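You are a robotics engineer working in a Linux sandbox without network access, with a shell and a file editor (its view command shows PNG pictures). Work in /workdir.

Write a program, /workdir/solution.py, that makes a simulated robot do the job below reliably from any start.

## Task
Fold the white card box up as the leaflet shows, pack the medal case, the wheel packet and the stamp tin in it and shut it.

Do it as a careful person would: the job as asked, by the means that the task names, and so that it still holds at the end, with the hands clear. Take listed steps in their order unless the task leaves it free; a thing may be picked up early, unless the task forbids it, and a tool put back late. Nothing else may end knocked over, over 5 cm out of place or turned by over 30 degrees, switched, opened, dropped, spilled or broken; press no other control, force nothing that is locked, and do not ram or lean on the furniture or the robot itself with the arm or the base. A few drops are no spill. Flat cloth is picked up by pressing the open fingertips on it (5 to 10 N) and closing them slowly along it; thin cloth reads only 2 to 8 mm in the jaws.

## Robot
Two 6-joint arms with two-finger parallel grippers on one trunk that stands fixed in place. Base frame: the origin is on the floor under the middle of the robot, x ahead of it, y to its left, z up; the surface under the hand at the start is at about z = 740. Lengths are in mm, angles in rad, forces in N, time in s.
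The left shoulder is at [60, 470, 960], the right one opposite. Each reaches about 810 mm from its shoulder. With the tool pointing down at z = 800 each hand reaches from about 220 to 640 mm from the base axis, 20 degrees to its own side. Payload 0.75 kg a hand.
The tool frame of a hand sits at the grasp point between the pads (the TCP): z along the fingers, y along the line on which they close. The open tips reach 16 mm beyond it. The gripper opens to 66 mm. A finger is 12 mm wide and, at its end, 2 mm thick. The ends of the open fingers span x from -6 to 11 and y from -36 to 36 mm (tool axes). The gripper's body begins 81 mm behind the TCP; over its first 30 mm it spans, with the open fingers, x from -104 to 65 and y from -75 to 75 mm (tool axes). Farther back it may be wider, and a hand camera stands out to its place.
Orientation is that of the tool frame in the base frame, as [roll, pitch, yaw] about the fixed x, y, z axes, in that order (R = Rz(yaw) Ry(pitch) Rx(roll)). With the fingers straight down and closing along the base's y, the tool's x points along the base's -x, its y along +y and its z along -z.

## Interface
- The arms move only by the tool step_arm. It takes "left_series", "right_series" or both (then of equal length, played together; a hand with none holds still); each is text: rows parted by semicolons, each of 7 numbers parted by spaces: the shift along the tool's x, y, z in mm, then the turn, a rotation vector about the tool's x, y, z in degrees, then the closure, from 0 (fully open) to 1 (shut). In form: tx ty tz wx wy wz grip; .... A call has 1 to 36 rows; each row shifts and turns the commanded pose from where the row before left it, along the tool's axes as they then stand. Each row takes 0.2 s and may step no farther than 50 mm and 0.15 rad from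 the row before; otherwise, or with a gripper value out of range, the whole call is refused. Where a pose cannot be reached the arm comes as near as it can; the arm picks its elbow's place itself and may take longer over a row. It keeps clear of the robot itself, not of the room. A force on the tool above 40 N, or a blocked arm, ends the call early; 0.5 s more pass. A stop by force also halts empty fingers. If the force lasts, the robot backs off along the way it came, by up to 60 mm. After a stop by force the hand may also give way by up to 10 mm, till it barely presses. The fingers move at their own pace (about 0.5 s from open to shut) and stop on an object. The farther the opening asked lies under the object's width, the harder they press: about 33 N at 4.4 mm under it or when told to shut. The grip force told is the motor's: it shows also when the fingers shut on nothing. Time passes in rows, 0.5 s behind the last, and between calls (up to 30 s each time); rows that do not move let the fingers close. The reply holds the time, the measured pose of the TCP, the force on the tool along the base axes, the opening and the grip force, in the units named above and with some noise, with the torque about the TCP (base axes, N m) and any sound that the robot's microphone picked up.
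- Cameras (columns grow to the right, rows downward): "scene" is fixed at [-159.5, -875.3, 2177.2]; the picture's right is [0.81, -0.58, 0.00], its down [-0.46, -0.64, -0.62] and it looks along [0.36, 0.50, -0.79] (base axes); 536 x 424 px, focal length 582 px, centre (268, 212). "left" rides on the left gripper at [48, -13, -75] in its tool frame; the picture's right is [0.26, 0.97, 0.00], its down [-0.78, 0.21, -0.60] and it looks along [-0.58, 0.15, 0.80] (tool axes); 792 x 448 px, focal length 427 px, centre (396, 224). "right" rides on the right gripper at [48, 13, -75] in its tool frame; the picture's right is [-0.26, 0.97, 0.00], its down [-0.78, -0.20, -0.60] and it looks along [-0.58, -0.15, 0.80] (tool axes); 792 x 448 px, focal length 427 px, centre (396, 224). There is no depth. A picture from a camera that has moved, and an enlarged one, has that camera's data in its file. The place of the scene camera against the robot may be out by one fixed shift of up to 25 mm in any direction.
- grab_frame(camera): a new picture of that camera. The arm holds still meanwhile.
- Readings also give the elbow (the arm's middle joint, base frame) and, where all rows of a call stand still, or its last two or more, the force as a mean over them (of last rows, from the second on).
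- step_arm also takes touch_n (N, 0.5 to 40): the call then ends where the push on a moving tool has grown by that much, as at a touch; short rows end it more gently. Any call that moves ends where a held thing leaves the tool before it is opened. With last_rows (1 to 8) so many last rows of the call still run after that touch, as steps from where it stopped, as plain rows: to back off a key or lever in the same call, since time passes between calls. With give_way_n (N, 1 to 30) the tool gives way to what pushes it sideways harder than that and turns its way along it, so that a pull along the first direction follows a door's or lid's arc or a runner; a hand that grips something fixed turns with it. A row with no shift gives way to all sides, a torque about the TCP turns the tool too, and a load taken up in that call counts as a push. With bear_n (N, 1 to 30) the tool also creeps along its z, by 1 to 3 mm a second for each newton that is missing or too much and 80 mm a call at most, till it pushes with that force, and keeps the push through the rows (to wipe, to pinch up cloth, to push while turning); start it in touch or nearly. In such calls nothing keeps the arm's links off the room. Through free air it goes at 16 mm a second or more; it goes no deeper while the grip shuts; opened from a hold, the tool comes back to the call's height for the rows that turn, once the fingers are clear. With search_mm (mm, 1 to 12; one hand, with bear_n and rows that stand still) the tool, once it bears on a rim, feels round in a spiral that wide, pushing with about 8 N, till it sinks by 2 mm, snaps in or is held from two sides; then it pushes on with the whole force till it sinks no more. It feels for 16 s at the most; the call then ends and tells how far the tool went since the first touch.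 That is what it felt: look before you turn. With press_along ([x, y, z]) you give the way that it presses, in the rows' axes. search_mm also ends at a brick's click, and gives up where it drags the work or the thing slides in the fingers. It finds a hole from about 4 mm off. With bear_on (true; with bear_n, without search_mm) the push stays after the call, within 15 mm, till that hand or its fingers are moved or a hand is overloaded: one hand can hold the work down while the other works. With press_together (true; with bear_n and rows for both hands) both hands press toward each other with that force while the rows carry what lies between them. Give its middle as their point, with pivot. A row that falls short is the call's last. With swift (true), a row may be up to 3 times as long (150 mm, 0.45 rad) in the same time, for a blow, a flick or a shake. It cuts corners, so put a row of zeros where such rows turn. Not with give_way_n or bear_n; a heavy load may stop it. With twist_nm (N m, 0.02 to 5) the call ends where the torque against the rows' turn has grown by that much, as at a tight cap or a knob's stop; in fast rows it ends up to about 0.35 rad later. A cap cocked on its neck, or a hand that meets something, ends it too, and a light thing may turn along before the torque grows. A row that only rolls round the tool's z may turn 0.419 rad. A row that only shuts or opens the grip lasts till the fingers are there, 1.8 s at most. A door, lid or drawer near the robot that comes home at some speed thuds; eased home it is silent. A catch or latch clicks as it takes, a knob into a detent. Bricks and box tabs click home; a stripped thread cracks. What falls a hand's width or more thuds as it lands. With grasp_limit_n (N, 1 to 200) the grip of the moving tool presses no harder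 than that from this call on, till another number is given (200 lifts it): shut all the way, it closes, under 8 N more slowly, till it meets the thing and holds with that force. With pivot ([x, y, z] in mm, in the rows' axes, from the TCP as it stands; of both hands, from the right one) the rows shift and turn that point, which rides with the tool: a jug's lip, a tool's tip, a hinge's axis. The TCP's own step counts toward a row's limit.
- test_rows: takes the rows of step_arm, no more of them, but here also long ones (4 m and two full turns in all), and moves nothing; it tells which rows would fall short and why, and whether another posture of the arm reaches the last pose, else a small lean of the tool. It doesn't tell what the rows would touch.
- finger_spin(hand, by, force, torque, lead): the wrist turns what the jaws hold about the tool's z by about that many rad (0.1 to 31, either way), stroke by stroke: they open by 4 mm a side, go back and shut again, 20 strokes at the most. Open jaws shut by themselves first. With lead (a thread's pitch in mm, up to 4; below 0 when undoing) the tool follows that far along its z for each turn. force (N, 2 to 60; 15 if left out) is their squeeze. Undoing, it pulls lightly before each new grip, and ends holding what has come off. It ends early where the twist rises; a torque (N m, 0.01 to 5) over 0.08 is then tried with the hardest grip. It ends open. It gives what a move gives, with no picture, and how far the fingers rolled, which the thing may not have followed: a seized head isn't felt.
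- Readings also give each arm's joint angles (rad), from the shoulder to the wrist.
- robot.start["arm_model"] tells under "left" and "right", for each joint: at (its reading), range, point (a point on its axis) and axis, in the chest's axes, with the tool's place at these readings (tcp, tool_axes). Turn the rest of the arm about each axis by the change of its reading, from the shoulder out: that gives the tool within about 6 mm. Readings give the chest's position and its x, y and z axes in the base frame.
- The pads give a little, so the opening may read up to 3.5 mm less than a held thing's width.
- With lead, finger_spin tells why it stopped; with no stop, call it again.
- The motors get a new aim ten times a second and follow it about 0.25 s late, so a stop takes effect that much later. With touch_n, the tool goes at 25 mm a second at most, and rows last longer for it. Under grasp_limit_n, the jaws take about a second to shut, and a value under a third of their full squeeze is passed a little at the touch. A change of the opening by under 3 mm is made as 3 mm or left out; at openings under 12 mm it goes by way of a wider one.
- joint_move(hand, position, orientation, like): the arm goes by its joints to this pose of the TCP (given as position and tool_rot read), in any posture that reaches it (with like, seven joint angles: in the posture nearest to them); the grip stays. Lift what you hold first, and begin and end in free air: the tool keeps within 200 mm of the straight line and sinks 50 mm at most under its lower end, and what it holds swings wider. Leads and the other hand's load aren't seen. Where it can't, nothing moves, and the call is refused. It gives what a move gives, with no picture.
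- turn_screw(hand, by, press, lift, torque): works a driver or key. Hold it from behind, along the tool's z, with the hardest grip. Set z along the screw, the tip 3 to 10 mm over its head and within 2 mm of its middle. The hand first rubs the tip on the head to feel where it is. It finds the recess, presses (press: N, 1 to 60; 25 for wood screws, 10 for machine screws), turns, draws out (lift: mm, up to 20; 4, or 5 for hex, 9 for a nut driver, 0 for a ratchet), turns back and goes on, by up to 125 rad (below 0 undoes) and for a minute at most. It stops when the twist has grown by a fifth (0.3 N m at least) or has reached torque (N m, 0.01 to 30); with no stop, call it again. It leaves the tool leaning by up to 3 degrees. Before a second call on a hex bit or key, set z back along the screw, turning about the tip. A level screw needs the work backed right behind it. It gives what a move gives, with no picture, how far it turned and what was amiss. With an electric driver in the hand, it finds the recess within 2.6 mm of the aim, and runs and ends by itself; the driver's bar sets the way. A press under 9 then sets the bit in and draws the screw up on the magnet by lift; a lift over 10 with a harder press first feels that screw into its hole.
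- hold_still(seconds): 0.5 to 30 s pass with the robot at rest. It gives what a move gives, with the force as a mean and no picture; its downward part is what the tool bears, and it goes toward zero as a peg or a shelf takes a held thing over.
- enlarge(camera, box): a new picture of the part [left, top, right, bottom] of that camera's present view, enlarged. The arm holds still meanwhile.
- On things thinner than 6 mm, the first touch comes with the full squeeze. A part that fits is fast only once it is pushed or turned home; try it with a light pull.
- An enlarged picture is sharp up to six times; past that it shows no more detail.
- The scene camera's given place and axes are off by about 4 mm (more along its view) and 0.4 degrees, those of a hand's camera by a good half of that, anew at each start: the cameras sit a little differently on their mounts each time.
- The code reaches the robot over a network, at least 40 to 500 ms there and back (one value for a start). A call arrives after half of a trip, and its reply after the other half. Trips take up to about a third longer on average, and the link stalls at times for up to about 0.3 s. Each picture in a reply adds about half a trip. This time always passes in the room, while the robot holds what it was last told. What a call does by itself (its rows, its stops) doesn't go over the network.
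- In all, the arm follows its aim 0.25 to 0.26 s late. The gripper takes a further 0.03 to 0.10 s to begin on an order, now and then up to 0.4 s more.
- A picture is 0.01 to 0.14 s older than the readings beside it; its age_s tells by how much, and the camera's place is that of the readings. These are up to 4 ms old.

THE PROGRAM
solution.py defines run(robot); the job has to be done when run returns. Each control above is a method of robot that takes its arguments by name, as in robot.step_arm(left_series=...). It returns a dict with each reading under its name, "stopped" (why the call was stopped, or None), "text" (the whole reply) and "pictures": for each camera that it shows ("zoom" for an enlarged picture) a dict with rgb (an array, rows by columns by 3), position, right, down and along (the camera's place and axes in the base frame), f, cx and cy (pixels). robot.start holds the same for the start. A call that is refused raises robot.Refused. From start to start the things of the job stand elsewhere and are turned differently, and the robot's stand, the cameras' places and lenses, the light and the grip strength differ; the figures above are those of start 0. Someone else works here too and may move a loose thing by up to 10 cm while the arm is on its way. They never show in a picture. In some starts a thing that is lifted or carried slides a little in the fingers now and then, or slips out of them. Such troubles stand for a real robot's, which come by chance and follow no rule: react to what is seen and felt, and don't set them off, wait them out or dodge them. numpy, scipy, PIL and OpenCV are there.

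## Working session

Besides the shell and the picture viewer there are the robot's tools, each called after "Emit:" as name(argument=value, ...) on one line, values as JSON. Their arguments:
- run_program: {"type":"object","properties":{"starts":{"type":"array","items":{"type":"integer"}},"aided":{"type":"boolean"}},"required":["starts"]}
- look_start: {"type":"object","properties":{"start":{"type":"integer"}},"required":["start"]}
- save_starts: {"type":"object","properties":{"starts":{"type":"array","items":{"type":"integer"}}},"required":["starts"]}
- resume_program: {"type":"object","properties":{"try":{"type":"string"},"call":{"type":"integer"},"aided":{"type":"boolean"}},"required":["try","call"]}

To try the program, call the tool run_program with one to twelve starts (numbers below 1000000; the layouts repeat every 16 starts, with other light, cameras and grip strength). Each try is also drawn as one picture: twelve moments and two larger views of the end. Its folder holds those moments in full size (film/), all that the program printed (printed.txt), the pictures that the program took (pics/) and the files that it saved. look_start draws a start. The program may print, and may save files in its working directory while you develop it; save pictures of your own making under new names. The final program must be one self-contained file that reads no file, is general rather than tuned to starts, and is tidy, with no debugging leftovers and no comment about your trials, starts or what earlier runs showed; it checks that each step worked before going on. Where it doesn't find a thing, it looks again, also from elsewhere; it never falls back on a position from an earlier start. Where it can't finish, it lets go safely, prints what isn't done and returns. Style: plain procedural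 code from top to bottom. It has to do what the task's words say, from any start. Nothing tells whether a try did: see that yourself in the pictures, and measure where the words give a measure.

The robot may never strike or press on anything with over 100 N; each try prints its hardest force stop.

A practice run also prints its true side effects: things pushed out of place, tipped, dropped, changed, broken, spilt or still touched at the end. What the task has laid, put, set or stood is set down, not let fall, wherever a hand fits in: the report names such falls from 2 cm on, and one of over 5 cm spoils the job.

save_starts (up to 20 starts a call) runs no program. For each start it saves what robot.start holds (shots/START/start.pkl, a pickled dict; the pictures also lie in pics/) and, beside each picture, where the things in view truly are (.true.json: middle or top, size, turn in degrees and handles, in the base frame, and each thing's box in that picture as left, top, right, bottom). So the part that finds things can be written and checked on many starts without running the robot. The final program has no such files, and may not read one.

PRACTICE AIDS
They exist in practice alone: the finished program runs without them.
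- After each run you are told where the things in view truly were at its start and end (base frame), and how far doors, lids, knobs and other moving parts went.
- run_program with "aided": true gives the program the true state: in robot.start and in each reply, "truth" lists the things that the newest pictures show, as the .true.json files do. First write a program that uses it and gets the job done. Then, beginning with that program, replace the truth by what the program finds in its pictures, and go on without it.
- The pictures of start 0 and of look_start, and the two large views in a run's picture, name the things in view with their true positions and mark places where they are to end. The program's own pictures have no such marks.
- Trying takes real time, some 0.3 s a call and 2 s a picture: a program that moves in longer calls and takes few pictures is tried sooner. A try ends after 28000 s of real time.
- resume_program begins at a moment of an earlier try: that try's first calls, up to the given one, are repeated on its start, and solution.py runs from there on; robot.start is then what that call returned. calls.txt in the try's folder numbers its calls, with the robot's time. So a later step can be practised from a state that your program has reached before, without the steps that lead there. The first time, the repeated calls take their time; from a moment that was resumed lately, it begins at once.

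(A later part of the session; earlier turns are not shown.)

```bash
cd /workdir/dev
cat x_lib.py > x1.py; cat >> x1.py <<'E'
def run(robot):
    load(robot); P,H='left','right'; LID=['lid','flap','wing+','wing-']; A=('back','lid','flap'); WW=('wing+','wing-')
    b,l=state['folds']['back'],state['folds']['lid']
    def st(r,op=0): return [(f,pinch(f,'flap',(0,303),-Y,r,op)) for f in({'back':b*s,'lid':l*s,'flap':a} for s,a in((1,5),(1,30),(.7,60),(.3,90),(.1,115),(.05,132)))]
    r,sw=best(P,(1,-1),st,LID); press(H,[(0,-20),(0,-40),(0,0)],sw)
    go(P,pinch({'flap':5},'flap',(0,303),-Y,r,50,back=60)); trim(P); move(P,st(r,50)[0][1]); move(P,st(r)[0][1]); print(opn(P))
    move(P,*[p for _,p in st(r)],step=5); print(ff(*A),err(P),opn(P)); still(20)
    move(P,st(r)[3][1]); move(P,st(r,50)[3][1]); move(P,pinch({'flap':60},'flap',(0,303),-Y,r,50,back=50)); unpress(H); cheat(); save('a')
    b,l=state['folds']['back'],state['folds']['lid']
    def fw(r,op=0,back=0): return at(vec(0,-78,20+back),axes(lean(0,Y),r*Y),op)
    rh,sw=best(H,(1,-1),lambda r:[({},fw(r)),({'back':88,'lid':35},fw(r,30))],list(W)+list(E))
    go(H,fw(rh,40,80)); move(H,fw(rh,40,40)); trim(H); move(H,fw(rh,40)); move(H,fw(rh)); print(opn(H))
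    def push(b,l,t,r,d=125,off=0):
        Q,o=panel_frames({'back':b,'lid':l})['lid']; return at(o+Q@vec(0,129.7+d,-6-off),axes(lean(t,-Y),r*X),0)
    way=((b,l,62),(30,35,60),(55,40,50),(80,40,45),(88,45,45),(88,55,45),(86,65,42),(78,82,40),(78,92,38),(80,100,38),(90,90,38))
    r,sw=best(P,(1,-1),lambda r:[({'back':w[0],'lid':w[1]},push(*w,r)) for w in way],LID)
    go(P,push(*way[0],r,230,0)); move(P,push(*way[0],r,190,20)); trim(P); move(P,push(*way[0],r,130,20))
    for k,w in enumerate(way):
        move(P,push(*w,r),step=5); print(w,ff(*A),ff(*WW),ff('side+','side-'),err(P),true_box())
        if k==3: move(H,fw(rh,30)); move(H,fw(rh,30,40),at(vec(0,-150,80),axes(lean(20,Y),rh*Y),30)); save('b')
        if k in(6,8): snap(130,(0,0,20))
    move(P,push(*w,r,off=60)); print(ff(*A)); cheat(); snap(130,(0,0,20))
E
./mk.sh x1.py 062 c; python3 dry.py v | grep -v '?\|box' | head -12
```

```text
dry ok 106.5
  plan left 8.4 -1
  hold 0.5 [  0. -20.   0.]
0.0/0N
saved a 55.7
  plan right 0.2 1
0.0/0N
  plan left 12.5 1
saved b 89.4
resume 062_start15 ['405', '1296.0', 's', 'step_arm'] 1296.0
```

```bash
cd /workdir; ls; ls dev; wc -l dev/*.py
```

```text
__pycache__
dev
pics
runs
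shots
solution.py
start0
tools_truth.py
L.py
a_base.py
b_model.py
c_vision.py
cal3.py
carve.py
d_motion.py
dbg.py
dry.py
e_box.py
f_fold.py
mk.sh
old
ortho.py
sheet.py
stiff.py
t.py
x1.py
x2.py
x3.py
x4.py
x_lib.py
   894 dev/L.py
    95 dev/a_base.py
    91 dev/b_model.py
   180 dev/c_vision.py
    32 dev/cal3.py
    16 dev/carve.py
   197 dev/d_motion.py
    83 dev/dbg.py
    36 dev/dry.py
   171 dev/e_box.py
    77 dev/f_fold.py
    15 dev/ortho.py
    12 dev/sheet.py
    14 dev/stiff.py
    10 dev/t.py
   246 dev/x1.py
    15 dev/x2.py
    11 dev/x3.py
    19 dev/x4.py
   224 dev/x_lib.py
  2438 total
```

Emit:
resume_program(try="062_start15", call=405, aided=true)

```text
start 15: the program ran to its end; ended at 1417 s after 40 calls; force stops 0; side effects: none; picture: runs/063_start15/film.png
truly, at the start (base frame, mm): white card box middle [417.0, 15.0, 741.0], turned 21.0 degrees; medal case middle [570.0, -329.0, 750.0], turned -107.0 degrees; white card box inside top [416.0, 17.0, 743.0], turned 21.0 degrees; wheel packet middle [283.0, 394.0, 750.0], turned -119.0 degrees; stamp tin middle [459.0, -278.0, 749.0], turned -36.0 degrees; white card box back wall middle [379.0, 114.0, 741.0], turned to -0.0 degrees (shut 90.0, open 0.0); white card box left back ear middle [276.0, 73.0, 741.0], turned to 0.0 degrees (shut 90.0, open 0.0); white card box left front ear middle [353.0, -125.0, 741.0], turned to -0.0 degrees (shut 90.0, open 0.0); white card box lid middle [342.0, 207.0, 741.0], turned to 0.0 degrees (shut 90.0, open 0.0); white card box left lid wing middle [248.0, 174.0, 741.0], turned to 0.0 degrees (shut 90.0, open 0.0); white card box left side middle [314.0, -25.0, 741.0], turned to 0.0 degrees (shut 90.0, open 0.0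); white card box front wall middle [455.0, -83.0, 741.0], turned to -0.0 degrees (shut 90.0, open 0.0); white card box right back ear middle [482.0, 153.0, 741.0], turned to 0.0 degrees (shut 90.0, open 0.0); white card box wall top middle [465.0, -109.0, 741.0], turned to -0.0 degrees (shut 90.0, open 0.0); white card box inner wall middle [475.0, -134.0, 741.0], turned to 0.0 degrees (shut 90.0, open 0.0); white card box right lid wing middle [435.0, 247.0, 741.0], turned to 0.0 degrees (shut 90.0, open 0.0)
truly, at the end (base frame, mm): white card box middle [443.0, -359.0, 754.0], turned 2.0 degrees; medal case middle [570.0, -329.0, 750.0], turned -107.0 degrees; white card box inside top [443.0, -357.0, 755.0], turned 2.0 degrees; wheel packet middle [283.0, 394.0, 750.0], turned -119.0 degrees; stamp tin middle [478.0, -417.0, 749.0], turned 3.0 degrees; white card box wall top middle [446.0, -429.0, 813.0], turned to 90.8 degrees (shut 90.0, open 0.0); white card box left front ear middle [389.0, -435.0, 790.0], turned to 89.6 degrees (shut 90.0, open 0.0); white card box front wall middle [446.0, -436.0, 790.0], turned to 89.4 degrees (shut 90.0, open 0.0); white card box inner wall middle [446.0, -429.0, 789.0], turned to 88.3 degrees (shut 90.0, open 0.0); white card box left side middle [356.0, -359.0, 778.0], turned to 89.4 degrees (shut 90.0, open 0.0); white card box left back ear middle [380.0, -278.0, 766.0], turned to 84.2 degrees (shut 90.0, open 0.0); white card box right side middle [529.0, -352.0, 778.0], turned to 90.4 degrees (shut 90.0, open 0.0); white card box left lid wing middle [350.0, -183.0, 807.0], turned to 75.0 degrees (shut 90.0, open 0.0); white card box right back ear middle [500.0, -274.0, 765.0], turned to 86.7 degrees (shut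 90.0, open 0.0); white card box back wall middle [439.0, -254.0, 742.0], turned to 10.2 degrees (shut 90.0, open 0.0); white card box lid middle [436.0, -171.0, 791.0], turned to 37.6 degrees (shut 90.0, open 0.0)
truly, parts that move: white card box back wall turns from 90 (shut) to 0 (open) degrees: -0 at the start, -0 to 30.5 on the way, 10.2 at the end; white card box left back ear turns from 90 (shut) to 0 (open) degrees: 0 at the start, 0 to 84.9 on the way, 84.2 at the end; white card box left front ear turns from 90 (shut) to 0 (open) degrees: -0 at the start, -0 to 90.1 on the way, 89.6 at the end; white card box lid turns from 90 (shut) to 0 (open) degrees: 0 at the start, 0 to 79.8 on the way, 37.6 at the end; white card box left lid wing turns from 90 (shut) to 0 (open) degrees: 0 at the start, 0 to 130.3 on the way, 75 at the end; white card box left side turns from 90 (shut) to 0 (open) degrees: 0 at the start, 0 to 89.4 on the way, 89.4 at the end; white card box front wall turns from 90 (shut) to 0 (open) degrees: -0 at the start, -0 to 90.5 on the way, 89.4 at the end; white card box right back ear turns from 90 (shut) to 0 (open) degrees: 0 at the start, 0 to 87 on the way, 86.7 at the end
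  plan left 8.4 -1
  hold 0.5 [  0. -20.   0.]
1.8/30N
?/2/132 [ 2.3 -1.5  1.4] 1.8/30N
  box [429. -75.] 5 back=14 back ear+=87 back ear-=85 flap=63 front=89 front ear+=90 front ear-=90 inner=90 lid=9 side+=90 side-=89 top=89 wing+=93 wing-=78
saved a 1356.5
  plan right 24.2 1
8.4/30N
  plan left 12.5 1
(13.7, 9.3, 62) ?/24/63 93/78 90/89 [15.3 15.5  3.7] (array([437., -79.]), 4.0)
(30, 35, 60) ?/56/63 93/78 90/89 [9.6 8.5 4.2] (array([437., -81.]), 5.0)
(55, 40, 50) 30/61/63 93/78 90/89 [ 3.9  6.6 -2.5] (array([437., -81.]), 5.0)
(80, 40, 45) ?/80/63 93/77 90/89 [15.1 12.4  5.4] (array([442., -82.]), 2.0)
saved b 1396.0
(88, 45, 45) 7/41/75 93/75 90/89 [ 2.8  5.2 -0.1] (array([ 438., -281.]), 3.0)
(88, 55, 45) 6/40/76 93/75 90/89 [ 3.8  5.4 -2. ] (array([ 441., -312.]), 3.0)
(86, 65, 42) 8/38/69 93/75 90/89 [ 3.8  5.  -1.9] (array([ 442., -331.]), 3.0)
(78, 82, 40) 8/38/63 93/75 90/89 [ 3.8  4.4 -1.3] (array([ 442., -340.]), 3.0)
(78, 92, 38) 8/32/63 93/75 90/89 [ 5.2  3.8 -1.6] (array([ 443., -357.]), 2.0)
(80, 100, 38) 8/31/63 93/75 90/89 [ 4.3  2.6 -1.7] (array([ 443., -358.]), 2.0)
(90, 90, 38) 9/32/63 93/75 90/89 [ 5.6  4.7 -3.1] (array([ 443., -359.]), 2.0)
10/38/63
  box [ 444. -364.] 2 back=10 back ear+=87 back ear-=84 flap=63 front=89 front ear+=90 front ear-=90 inner=88 lid=38 side+=90 side-=89 top=91 wing+=93 wing-=75
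```

View /workdir/runs/063_start15/film.png

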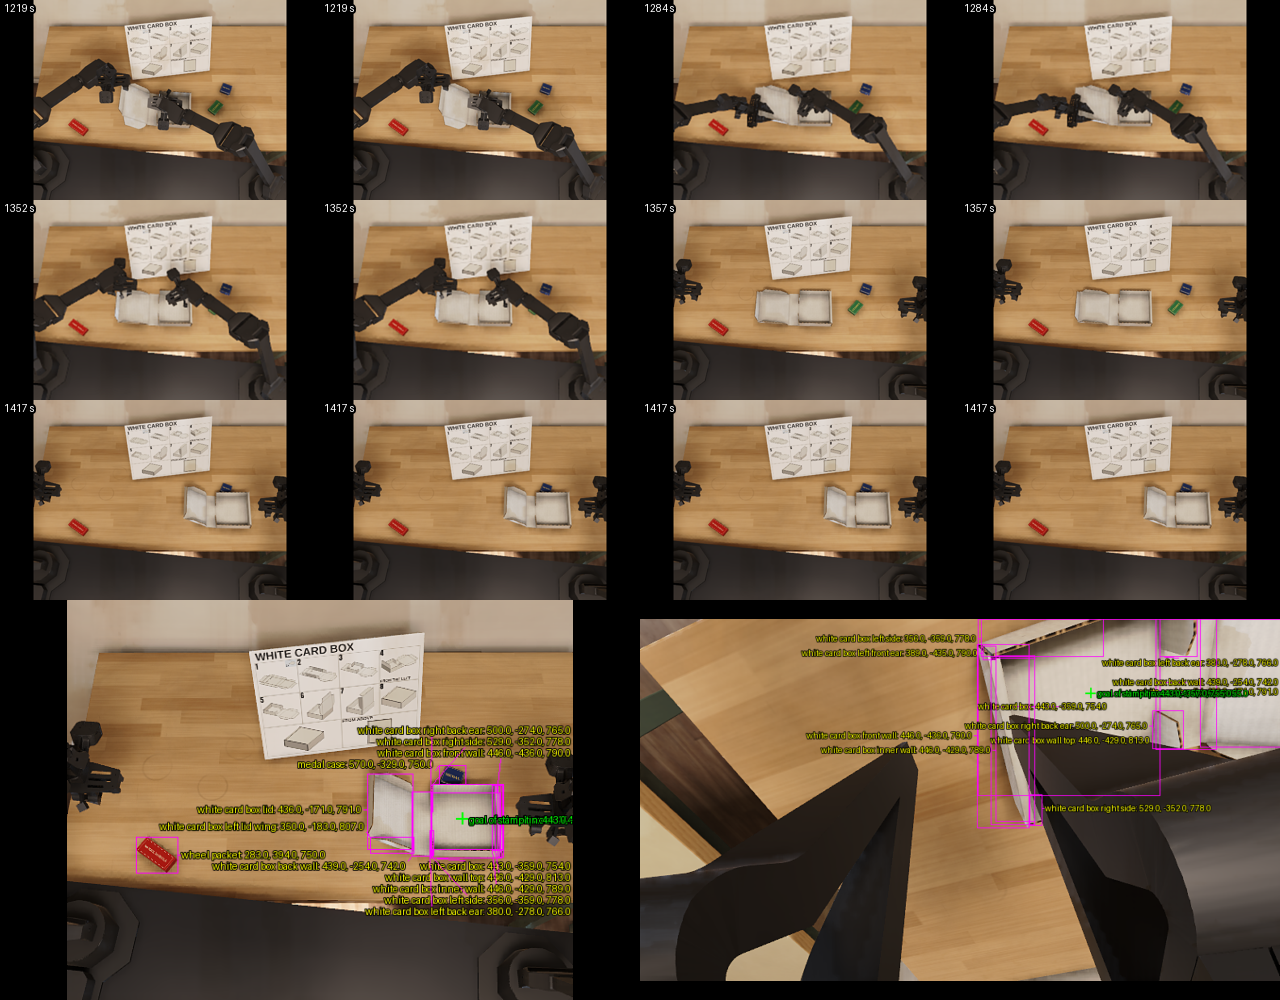

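```bash
cd /workdir/dev; cat a_base.py b_model.py c_vision.py d_motion.py
```

```text
import cv2
import numpy as np
from scipy.optimize import least_squares
from scipy.spatial.transform import Rotation

# ---------------------------------------------------------------- geometry and kinematics

HANDS = ('left', 'right')
SIDE = {'left': 1, 'right': -1}
TABLE = 740.0
TIP = 16.0                                  # the finger tips reach this far beyond the TCP
UPPER, FORE, WRIST = np.hypot(60, 300), 300.0, 200.0
LIMITS = np.array([[-3.0, 3.0], [-1.75, 1.18], [0.3, 3.05], [-2.95, 2.95], [-1.75, 2.1], [-2.9, 2.9]])
UP = np.array([0.0, 0.0, 1.0])

state = {}                                  # everything that is known about the robot and the room


class Trouble(Exception):
    """A step that could not be done."""


def vec(*values):
    return np.array(values, float)


def unit(v):
    return np.asarray(v, float) / np.linalg.norm(v)


def rot_x(a):
    c, s = np.cos(a), np.sin(a)
    return np.array([[1, 0, 0], [0, c, -s], [0, s, c]])


def rot_y(a):
    c, s = np.cos(a), np.sin(a)
    return np.array([[c, 0, s], [0, 1, 0], [-s, 0, c]])


def rot_z(a):
    c, s = np.cos(a), np.sin(a)
    return np.array([[c, -s, 0], [s, c, 0], [0, 0, 1]])


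def rot(v):
    return cv2.Rodrigues(np.asarray(v, float))[0]


def rot_vector(R):
    return Rotation.from_matrix(R).as_rotvec()


def wrap(a):
    return (a + np.pi) % (2 * np.pi) - np.pi


def axes(z, y):
    """Tool axes with the fingers along z, closing as nearly along y as they can."""
    z = unit(z)
    y = unit(y - z * np.dot(y, z))
    return np.column_stack([np.cross(y, z), y, z])


def shoulder(hand):
    return vec(60, 470 * SIDE[hand], 960)


def forward(hand, q):
    """TCP and tool axes for six joint angles."""
    s = SIDE[hand]
    R = rot_z(-s * q[0]) @ rot_y(q[1])
    p = shoulder(hand) + R @ vec(60, 0, 300)
    R = R @ rot_y(q[2] - np.pi / 2)
    p = p + FORE * R[:, 0]
    R = R @ rot_x(-s * q[3]) @ rot_y(q[4]) @ rot_x(-s * q[5])
    return p + WRIST * R[:, 0], R @ rot_y(np.pi / 2)


def inverse(hand, p, R, like=None, strict=True):
    """Joint angles for a pose of the TCP, or None where it is out of reach."""
    s = SIDE[hand]
    w = p - WRIST * R[:, 2] - shoulder(hand)
    d = np.linalg.norm(w)
    if strict and not 150 < d < UPPER + FORE:
        return None
    turn, lean = np.arctan2(w[1], w[0]), np.arctan2(np.hypot(w[0], w[1]), w[2])
    upper = lean - np.arccos(np.clip((UPPER ** 2 + d * d - FORE ** 2) / (2 * UPPER * d), -1, 1))
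    fore = lean + np.arccos(np.clip((FORE ** 2 + d * d - UPPER ** 2) / (2 * FORE * d), -1, 1))
    upper -= np.arctan2(60, 300)
    M = (rot_z(turn) @ rot_y(fore - np.pi / 2)).T @ R @ rot_y(-np.pi / 2)
    both = [vec(-s * turn, upper, fore - upper, -s * np.arctan2(k * M[1, 0], -k * M[2, 0]),
                k * np.arccos(np.clip(M[0, 0], -1, 1)), -s * np.arctan2(k * M[0, 1], k * M[0, 2])) for k in (1, -1)]
    q = both[0] if like is None else min(both, key=lambda q: np.abs(q - like)[3:5].sum())
    return q if not strict or np.all((q > LIMITS[:, 0]) & (q < LIMITS[:, 1])) else None


# ---------------------------------------------------------------- the card blank
# Box frame: origin on the table under the middle of the base, y toward the lid, z up.

CARD = 3.0


def mirrored(outline):
    return [(-x, y) for x, y in outline][::-1]


def symmetric(half):
    return half + mirrored(half)


SIDE_WALL = [(86.6, -78.2), (134.6, -78.2), (134.6, 78.2), (86.6, 78.2)]
FRONT_EAR = [(89.9, -138.6), (122.4, -138.6), (132.4, -118.8), (132.4, -78.2), (89.9, -78.2)]
BACK_EAR = [(89.9, 78.2), (132.4, 78.2), (132.4, 113.7), (122.4, 133.6), (89.9, 133.6)]
WING = [(81.9, 136.4), (89.5, 137.5), (97.8, 142.8), (105.8, 151.6), (113.8, 163.8), (121.9, 179.8),
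        (121.9, 260.6), (81.9, 276.4)]
SLOT = [(29.2, -77.8), (29.2, -73.2), (66.2, -73.2), (66.2, -77.8)]
# name: the panel it hangs on, a point on the crease, the crease's direction, the outline when flat
PANELS = {
    'base': (None, None, None, symmetric([(86.6, -81.5), (86.6, 81.7)])),
    'side+': ('base', (86.6, 0), (0, -1), SIDE_WALL),
    'side-': ('base', (-86.6, 0), (0, 1), mirrored(SIDE_WALL)),
    'front ear+': ('side+', (0, -78.2), (-1, 0), FRONT_EAR),
    'front ear-': ('side-', (0, -78.2), (-1, 0), mirrored(FRONT_EAR)),
    'back ear+': ('side+', (0, 78.2), (1, 0), BACK_EAR),
    'back ear-': ('side-', (0, 78.2), (1, 0), mirrored(BACK_EAR)),
    'front': ('base', (0, -81.5), (-1, 0), symmetric([(88, -129.5), (88, -88.5), (86.3, -81.5)])),
    'top': ('front', (0, -129.5), (-1, 0), symmetric([(83.6, -136.3), (83.6, -129.5)])),
    'inner': ('top', (0, -136.3), (-1, 0), symmetric([(29.6, -182.8), (32.2, -185.8), (63, -185.8), (65.3, -182.8),
                                                      (80.5, -182.8), (83.6, -143), (83.6, -136.3)])),
    'back': ('base', (0, 81.7), (1, 0), symmetric([(86.5, 81.7), (86.5, 129.7)])),
    'lid': ('back', (0, 129.7), (1, 0), symmetric([(82.6, 129.7), (82.6, 282.8)])),
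    'wing+': ('lid', (81.9, 0), (0, -1), WING),
    'wing-': ('lid', (-81.9, 0), (0, 1), mirrored(WING)),
    'flap': ('lid', (0, 282.8), (1, 0), symmetric([(77, 282.8), (65, 322.8)])),
}
NAMES = list(PANELS)


def panel_frames(folds):
    """Rotation and shift of each panel in the box frame, for fold angles in degrees."""
    frames = {}
    for name, (parent, point, direction, _) in PANELS.items():
        if parent is None:
            frames[name] = np.eye(3), vec(0, 0, CARD / 2)
            continue
        R, t = frames[parent]
        a, c = np.radians(folds.get(name, 0.0)), vec(*point, 0)
        Q = rot_x(a * direction[0]) if direction[0] else rot_y(a * direction[1])
        frames[name] = R @ Q, t + R @ (c - Q @ c)
    return frames


def within(outline, points):
    x, y = points[..., 0], points[..., 1]
    result = np.zeros(x.shape, bool)
    for (x0, y0), (x1, y1) in zip(outline, outline[1:] + outline[:1]):
        if y0 != y1:
            result ^= ((y0 > y) != (y1 > y)) & (x < (x1 - x0) * (y - y0) / (y1 - y0) + x0)
    return result


def edge_samples():
    """Points along all panel edges: panel, place, outward normal, whether cut, whether beside a slit."""
    rows = []
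    for index, name in enumerate(NAMES):
        for outline in [PANELS[name][3]] + ([SLOT, mirrored(SLOT)] if name == 'base' else []):
            for a, b in zip(np.array(outline), np.array(outline[1:] + outline[:1])):
                length = np.linalg.norm(b - a)
                d, count = (b - a) / length, int((length - 2) / 4)
                rows += [[index, *(a + d * (1 + (k + 0.5) / count * (length - 2))), 0, d[1], -d[0], 0]
                         for k in range(count)]
    rows = np.array(rows)
    place, normal = rows[:, 1:4], rows[:, 4:]
    joined = np.any([within(p[3], place + normal) for p in PANELS.values()], axis=0)
    slit = np.any([within(p[3], place + 6 * normal) for p in PANELS.values()], axis=0)
    cut = ~joined | within(SLOT, np.c_[np.abs((place + normal)[:, 0]), (place + normal)[:, 1]])
    return rows[:, 0].astype(int), place, normal, cut, slit


EDGE_PANEL, EDGE_PLACE, EDGE_NORMAL, EDGE_CUT, EDGE_SLIT = edge_samples()


def box_frame(box):
    """Rotation and origin of the box frame for a box at (x, y, yaw)."""
    return rot_z(box[2]), vec(box[0], box[1], TABLE)


# ---------------------------------------------------------------- cameras


def project(camera, points):
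    place, R, f, cx, cy = camera
    d = (points - place) @ R
    depth = np.maximum(d[..., 2], 1.0)
    return np.stack([cx - 0.5 + f * d[..., 0] / depth, cy - 0.5 + f * d[..., 1] / depth], -1)


def sample(image, uv):
    return cv2.remap(image, uv[..., 0].astype('f4'), uv[..., 1].astype('f4'), cv2.INTER_LINEAR)


def read_pose(hand):
    reply = state['reply']
    return (vec(*reply[hand + '_position']), Rotation.from_euler('xyz', reply[hand + '_tool_rot']).as_matrix())


def read_joints(hand):
    coarse = np.delete(state['reply'][hand + '_joint angles'], 2)
    return inverse(hand, *read_pose(hand), like=coarse, strict=False)


def take_view(name, window=None):
    """A new picture, with what is needed to work out where it was taken from."""
    robot = state['robot']
    if window is None:
        picture = robot.grab_frame(camera=name)['pictures'][name]
    else:
        picture = robot.enlarge(camera=name, box=window)['pictures']['zoom']
    rgb = cv2.GaussianBlur(picture['rgb'].astype('f4'), (0, 0), 0.8)
    R = Rotation.from_matrix(np.column_stack([picture['right'], picture['down'], picture['along']])).as_matrix()
    view = {'name': name, 'rgb': rgb, 'lens': (picture['f'], picture['cx'], picture['cy']),
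            'place': vec(*picture['position']), 'axes': R}
    if name in HANDS:
        p, T = read_pose(name)
        view.update(joints=read_joints(name), place=T.T @ (view['place'] - p), axes=T.T @ R)
    bright = cv2.morphologyEx(rgb.max(2), cv2.MORPH_CLOSE, np.ones((9, 9)))
    view['clear'] = cv2.erode((bright > 0.42 * np.percentile(bright, 85)).astype('f4'), np.ones((3, 3)))
    return view


def weight_loads(q):
    """About the torques (N m) that the arm's weight puts on the shoulder, the elbow and the wrist."""
    wrist = 0.6 * np.sin(q[1] + q[2] + q[4] * np.cos(q[3]))
    elbow = 3.3 * np.sin(q[1] + q[2]) + wrist
    return 5.5 * np.sin(q[1] + 0.2) + elbow, elbow, wrist


def joint_error(q, errors):
    """What to add to the joint readings: a fixed offset each, and a sag that grows with the load."""
    top, elbow, wrist = weight_loads(q)
    return errors[6:12] + vec(0, errors[12] * (top - 7), errors[13] * (elbow - 3), 0, errors[14] * wrist, 0)


def view_camera(view, errors=None):
    """The camera of a view, corrected by the errors of its mount and of the arm's joint readings."""
    errors = state['errors'][view['name']] if errors is None else errors
    place, R = view['place'] + errors[:3], rot(errors[3:6]) @ view['axes']
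    if view['name'] in HANDS:
        p, T = forward(view['name'], view['joints'] + joint_error(view['joints'], errors))
        place, R = p + T @ place, T @ R
    return (place, R) + view['lens']


def whiteness(view):
    """+1 on white card, -1 on the wooden table, 0 where the robot hides both."""
    rgb, clear = view['rgb'], view['clear']
    ratio = (rgb[..., 2] + 5) / (rgb[..., 0] + 5)
    seen = ratio[(clear > 0) & (ratio < 1.25)]
    limit = np.clip(np.mean(np.percentile(seen, [8, 92])), 0.55, 0.75) if seen.size else 0.65
    return np.clip((ratio - limit) * 8, -1, 1).astype('f4') * clear


def table_grid(step):
    y, x = np.meshgrid(np.arange(-760, 760, step), np.arange(60, 860, step))
    return np.stack([x, y, np.full(x.shape, TABLE + CARD)], -1).astype(float)


def search_blank(view):
    """Best match of the flat blank's outline anywhere on the table: (x, y, yaw) and its score."""
    step, half = 4.0, 76
    grid = table_grid(step)
    image = np.pad(sample(whiteness(view), project(view_camera(view), grid)), half)
    best, middle = (-1.0, None), vec(0, 68, 0)
    for yaw in np.radians(np.arange(0, 360, 3)):
        shape = np.zeros((2 * half + 1, 2 * half + 1), 'u1')
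        for panel in PANELS.values():
            corners = (np.pad(panel[3], ((0, 0), (0, 1))) - middle) @ rot_z(yaw).T
            cv2.fillPoly(shape, [np.round((corners[:, 1::-1] / step + half) * 16).astype('i4')], 1, shift=4)
        ring = np.ones((7, 7), 'u1')
        template = 2.0 * shape - cv2.dilate(shape, ring) - 0.85 * cv2.erode(shape, ring)
        score = cv2.matchTemplate(image, template.astype('f4'), cv2.TM_CCORR) / np.abs(template).sum()
        at = np.unravel_index(score.argmax(), score.shape)
        if score[at] > best[0]:
            best = score[at], vec(*(grid[at] - rot_z(yaw) @ middle)[:2], wrap(yaw))
    return best[1], best[0]


def match_edges(view, camera, points, outward, along, reach):
    """Look across each edge point for the step from card to something darker."""
    uv = project(camera, points)
    t = project(camera, points + along) - uv
    n = np.c_[t[:, 1], -t[:, 0]] / (np.linalg.norm(t, axis=1)[:, None] + 1e-9)
    n *= np.sign(((project(camera, points + outward) - uv) * n).sum(1))[:, None]
    s = np.arange(-reach - 2, reach + 2.1, 0.5)
    lines = uv[:, None] + s[:, None] * n[:, None]
    blue, clear = sample(view['rgb'][..., 2], lines), sample(view['clear'], lines) > 0.99
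    fall = (blue[:, :-2] - blue[:, 2:]) * clear[:, :-2] * clear[:, 2:]
    k, i = np.clip(fall.argmax(1), 1, fall.shape[1] - 2), np.arange(len(uv))
    a, b, c = fall[i, k - 1], fall[i, k], fall[i, k + 1]
    offset = s[k + 1] + 0.5 * np.clip(0.5 * (a - c) / (a - 2 * b + c - 1e-6), -1, 1)
    found = (b > 6) & (a > 0) & (c > 0) & (np.abs(offset) < reach + 0.5)
    return uv + offset[:, None] * n, n, found


def match_flat(view, box, swing):
    """Tie the flat blank's outline to a view whose aim may be off by swing (rad); None if that fails."""
    R, origin = box_frame(box)
    local = EDGE_PLACE[EDGE_CUT] + CARD * UP
    points, outward, open_edge = local @ R.T + origin, EDGE_NORMAL[EDGE_CUT] @ R.T, ~EDGE_SLIT[EDGE_CUT]
    place, A, *lens = view_camera(view)
    white = cv2.GaussianBlur(whiteness(view), (0, 0), 2.5)
    tilts = np.arange(-swing, swing + 1e-6, 5 / lens[0])
    best = (-1e9, None)
    for roll in np.arange(-round(swing / 0.04), round(swing / 0.04) + 1) * 0.04:
        turns = np.array([A @ vec(a, b, roll) for a in tilts for b in tilts])
        aims = Rotation.from_rotvec(turns).as_matrix() @ A
        score = sum(sign * sample(white, project((place, aims, *lens), (points - 4 * sign * outward)[open_edge])).sum(1)
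                    for sign in (1, -1))
        if score.max() > best[0]:
            best = score.max(), turns[score.argmax()]

    def camera(x):
        return (place + x[:3], rot(x[3:] / 200) @ A, *lens)

    x = np.r_[0, 0, 0, best[1] * 200]
    for reach in (20, 14, 10, 6, 4, 3, 3):
        uv, n, found = match_edges(view, camera(x), points, outward, np.cross(UP, outward), reach)
        found &= open_edge | (reach < 8)
        if found.sum() < 60:
            return None
        fit = least_squares(lambda x: np.r_[((project(camera(x), points[found]) - uv[found]) * n[found]).sum(1),
                                            0.02 * x[:3]], x, loss='cauchy', f_scale=max(0.5, reach / 6))
        x = fit.x
    good = np.flatnonzero(found)[np.abs(fit.fun[:-3]) < 1.2]
    if len(good) < max(60, 0.85 * found.sum()):
        return None
    tie = {key: view[key] for key in view if key not in ('rgb', 'clear')}
    tie.update(points=local[good], uv=uv[good], normals=n[good])
    return tie


ERROR_SPREAD = np.r_[2.5, 2.5, 2.5, np.radians([0.2, 0.2, 0.2, 1.0, 0.3, 0.4, 1.5, 1.5, 4.0, 0.1, 0.1, 0.3])]
SCENE_SPREAD = np.r_[15, 15, 15, np.radians([0.5, 0.5, 0.5])]


def adjust(ties):
    """Solve for the blank's place and the errors of all cameras and joints; gives each tie's misfit in pixels."""
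    scale = np.r_[50, 50, 0.2, SCENE_SPREAD, ERROR_SPREAD, ERROR_SPREAD]

    def unpack(x):
        x = x * scale
        return state['box'] + x[:3], {'scene': x[3:9], 'left': x[9:24], 'right': x[24:]}

    def misfits(x):
        box, errors = unpack(x)
        R, origin = box_frame(box)
        return [((project(view_camera(t, errors[t['name']]), t['points'] @ R.T + origin) - t['uv'])
                 * t['normals']).sum(1) for t in ties]

    x = np.r_[0, 0, 0, state['errors']['scene'], state['errors']['left'], state['errors']['right']] / scale
    fit = least_squares(lambda x: np.concatenate([m * np.sqrt(40 / len(m)) for m in misfits(x)] + [x]), x,
                        loss='soft_l1')
    result = [np.sqrt(np.mean(m ** 2)) for m in misfits(fit.x)]
    state['box'], state['errors'] = unpack(fit.x)
    return result


# ---------------------------------------------------------------- moving

# How far each joint comes to rest from its command, after moving up and after moving down.
LAG_RISING = np.radians([-0.08, 0.40, 0.03, -0.30, -0.17, -0.10])
LAG_FALLING = np.radians([0.08, 0.70, 0.75, 0.13, 0.18, 0.15])
LAG_PER_LOAD = np.radians([0, 0.21, 0, 0, 0, 0])      # more after moving down, for each N m at the shoulder
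STIFFNESS = vec(72, 265, 240, 70, 70, 20) * 1000      # of the joints, in N mm a radian
NO_PUSH = np.zeros(3)


def joints_now(hand):
    q = read_joints(hand)
    return q + joint_error(q, state['errors'][hand])


def pose_now(hand):
    return forward(hand, joints_now(hand))


def pose_aimed(hand):
    return forward(hand, state['aim'][hand])


def give(hand, q, push):
    """How far the joints give when the finger tips push with this force."""
    tips = [p + TIP * R[:, 2] for p, R in (forward(hand, q + d) for d in np.vstack([np.zeros(6), 1e-4 * np.eye(6)]))]
    return (np.array(tips[1:]) - tips[0]) / 1e-4 @ push / STIFFNESS


def closure(opening):
    return float(np.clip(1 - opening / 66.0, 0, 1))


def take_over(hand):
    """Carry on from where the hand is, its command being its reading."""
    state['command'][hand] = read_pose(hand)
    state['aim'][hand] = joints_now(hand)
    state['lag'][hand] = np.zeros(6)
    state['trim'][hand] = np.zeros(6)
    state['push'][hand] = NO_PUSH


def anchor(hand):
    """Make the hand's command known, by ordering it to where it is."""
    take_over(hand)
    reply = state['reply']
    state['reply'] = state['robot'].joint_move(hand=hand, position=list(reply[hand + '_position']),
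                                               orientation=list(reply[hand + '_tool_rot']),
                                               like=list(reply[hand + '_joint angles']))


def play(paths, **options):
    """Run paths of (true joint angles, opening, push), one entry a row; gives the reason of a stop, or None."""
    count = max(len(path) for path in paths.values())
    for first in range(0, count, 36):
        series, after = {}, {}
        for hand, path in paths.items():
            (p, R), aim, lag, rows = state['command'][hand], state['aim'][hand], state['lag'][hand], []
            for k in range(first, min(first + 36, count)):
                q, opening, push = path[min(k, len(path) - 1)]
                if np.any(q != aim):
                    lag = np.clip(lag - 4 * (q - aim), LAG_RISING, LAG_FALLING + LAG_PER_LOAD * weight_loads(q)[0])
                off = joint_error(q, state['errors'][hand]) + lag + state['trim'][hand]
                p1, R1 = forward(hand, q - off + give(hand, q, push))
                rows.append(np.r_[R.T @ (p1 - p), np.degrees(rot_vector(R.T @ R1)), closure(opening)])
                p, R, aim = p1, R1, q
            series[hand + '_series'] = '; '.join(' '.join('%.3f' % v for v in row) for row in rows)
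            after[hand] = dict(command=(p, R), aim=aim, lag=lag, opening=opening, push=push)
        state['reply'] = state['robot'].step_arm(**series, **options)
        for hand in paths:
            for key, value in after[hand].items():
                state[key][hand] = value
        stopped = state['reply']['stopped']
        if stopped:
            for hand in paths:
                take_over(hand)
            return stopped
    return None


def straight_path(hand, poses, step=8.0, start=None):
    """Rows through poses (TCP, axes, opening, push) along straight lines, step mm a row."""
    q, opening, push = start or (state['aim'][hand], state['opening'][hand], state['push'][hand])
    path = []
    for p1, R1, opening1, push1 in poses:
        p0, R0 = forward(hand, q)
        turn = rot_vector(R0.T @ R1)
        count = int(np.ceil(max(np.linalg.norm(p1 - p0) / step, np.linalg.norm(turn) / min(0.11, step / 70),
                                np.linalg.norm(push1 - push) / 4, 0.5)))
        for s in np.arange(1, count + 1) / count:
            q1 = inverse(hand, p0 + s * (p1 - p0), R0 @ rot(s * turn), like=q)
            if q1 is None or np.abs(q1 - q).max() > 0.6:
                raise Trouble('the %s hand cannot reach %s' % (hand, np.round(p1)))
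            q = q1
            path.append((q, opening + s * (opening1 - opening), push + s * (push1 - push)))
        opening, push = opening1, push1
    return path


def swing_path(hand, goal, opening=None, start=None):
    """Rows that go to the joint angles goal, all joints together."""
    q, opening0, _ = start or (state['aim'][hand], state['opening'][hand], NO_PUSH)
    opening = opening0 if opening is None else opening
    for count in range(1, 200):
        qs = [q + (goal - q) * k / count for k in range(count + 1)]
        poses = [forward(hand, each) for each in qs]
        if all(np.linalg.norm(b[0] - a[0]) < 30 and np.trace(a[1].T @ b[1]) > 1 + 2 * np.cos(0.11)
               for a, b in zip(poses, poses[1:])):
            break
    return [(each, opening, NO_PUSH) for each in qs[1:]]


def move(hand, *poses, step=8.0, **options):
    return play({hand: straight_path(hand, poses, step)}, **options)


def trim(*hands):
    """Allow from now on for how far these hands, which touch nothing, have come to rest from their aim."""
    for hand in hands:
        state['trim'][hand] = np.clip(state['trim'][hand] + joints_now(hand) - state['aim'][hand], -0.02, 0.02)


def park_joints(hand):
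    return inverse(hand, vec(330, 450 * SIDE[hand], 1010), axes(-UP, vec(0, 1, 0)))


def begin(robot):
    state.update(robot=robot, reply=robot.start, command={}, aim={}, lag={}, trim={}, opening={}, push={},
                 errors={'scene': np.zeros(6), 'left': np.zeros(15), 'right': np.zeros(15)})
    for hand in HANDS:
        state['opening'][hand] = 66.0
        anchor(hand)


# ---------------------------------------------------------------- finding the blank and calibrating on it


def camera_pose(hand, target, distance, heading, tilt, roll):
    """Tool pose that aims the hand's camera at target; the fingers lean by tilt toward heading."""
    R = rot_z(heading) @ rot_y(-tilt) @ rot_z(roll) @ axes(-UP, vec(0, 1, 0))
    s = SIDE[hand]
    return target - R @ (distance * vec(-0.58, 0.15 * s, 0.80) + vec(48, -13 * s, -75)), R


def zoomed_scene(centre, radius):
    """An enlarged scene picture of the space round centre."""
    view = state['scene']
    corners = centre + radius * np.array([[x, y, z] for x in (-1, 1) for y in (-1, 1) for z in (0, 0.3)])
    uv = project(view_camera(view), corners)
    height, width = view['rgb'].shape[:2]
    low, high = np.maximum(uv.min(0), 0), np.minimum(uv.max(0), [width, height])
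    return take_view('scene', [int(v) for v in (*low, *high)])


def calibrate():
    play({hand: swing_path(hand, park_joints(hand)) for hand in HANDS})
    state['scene'] = take_view('scene')
    state['box'], score = search_blank(state['scene'])
    print('blank', state['box'], score)
    R, origin = box_frame(state['box'])
    ties = [match_flat(zoomed_scene(origin + R @ vec(0, 68, 0), 230), state['box'], 0.008)]
    ties = [t for t in ties if t]
    rng = np.random.default_rng(0)
    for hand in HANDS:
        taken = []
        for _ in range(7):
            R, origin = box_frame(state['box'])
            options = []
            for _ in range(400):
                target = origin + R @ vec(rng.uniform(-40, 40), rng.uniform(-60, 200), 0)
                p, T = camera_pose(hand, target, rng.uniform(260, 400), rng.uniform(-np.pi, np.pi),
                                   rng.uniform(0, 0.8), rng.uniform(-np.pi, np.pi))
                q = inverse(hand, p, T)
                if q is not None and 0.35 < q[4] and abs(q[3]) < 1.2 and abs(q[5]) < 2.3 and p[2] > 880 \
                        and 270 < p[0] < 470 and SIDE[hand] * p[1] > -150 and (T @ vec(-0.58, 0, 0.8))[2] < -0.72:
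                    options.append(q)
            reference = taken or [park_joints(hand)]
            spread = [min(np.linalg.norm((q - o) * [2, 2, 2, 1.5, 1.5, 0.7]) for o in reference) for q in options]
            goal = options[int(np.argmax(spread) if taken else np.argmin(spread))]
            taken.append(goal)
            play({hand: swing_path(hand, goal)})
            state['reply'] = state['robot'].hold_still(seconds=0.5)
            known = sum(t['name'] == hand for t in ties)
            tie = match_flat(take_view(hand), state['box'], 0.16 if known < 2 else 0.06)
            if tie:
                ties.append(tie)
                print(hand, len(tie['uv']), np.round(adjust(ties), 2))
                state['aim'] = {each: joints_now(each) for each in HANDS}
            else:
                print(hand, 'no match')
        play({hand: swing_path(hand, park_joints(hand))})
    state['ties'] = ties
    print('box', state['box'][:2], np.degrees(state['box'][2]))
    for k, e in state['errors'].items():
        print(k, e[:3], np.degrees(e[3:]))
```

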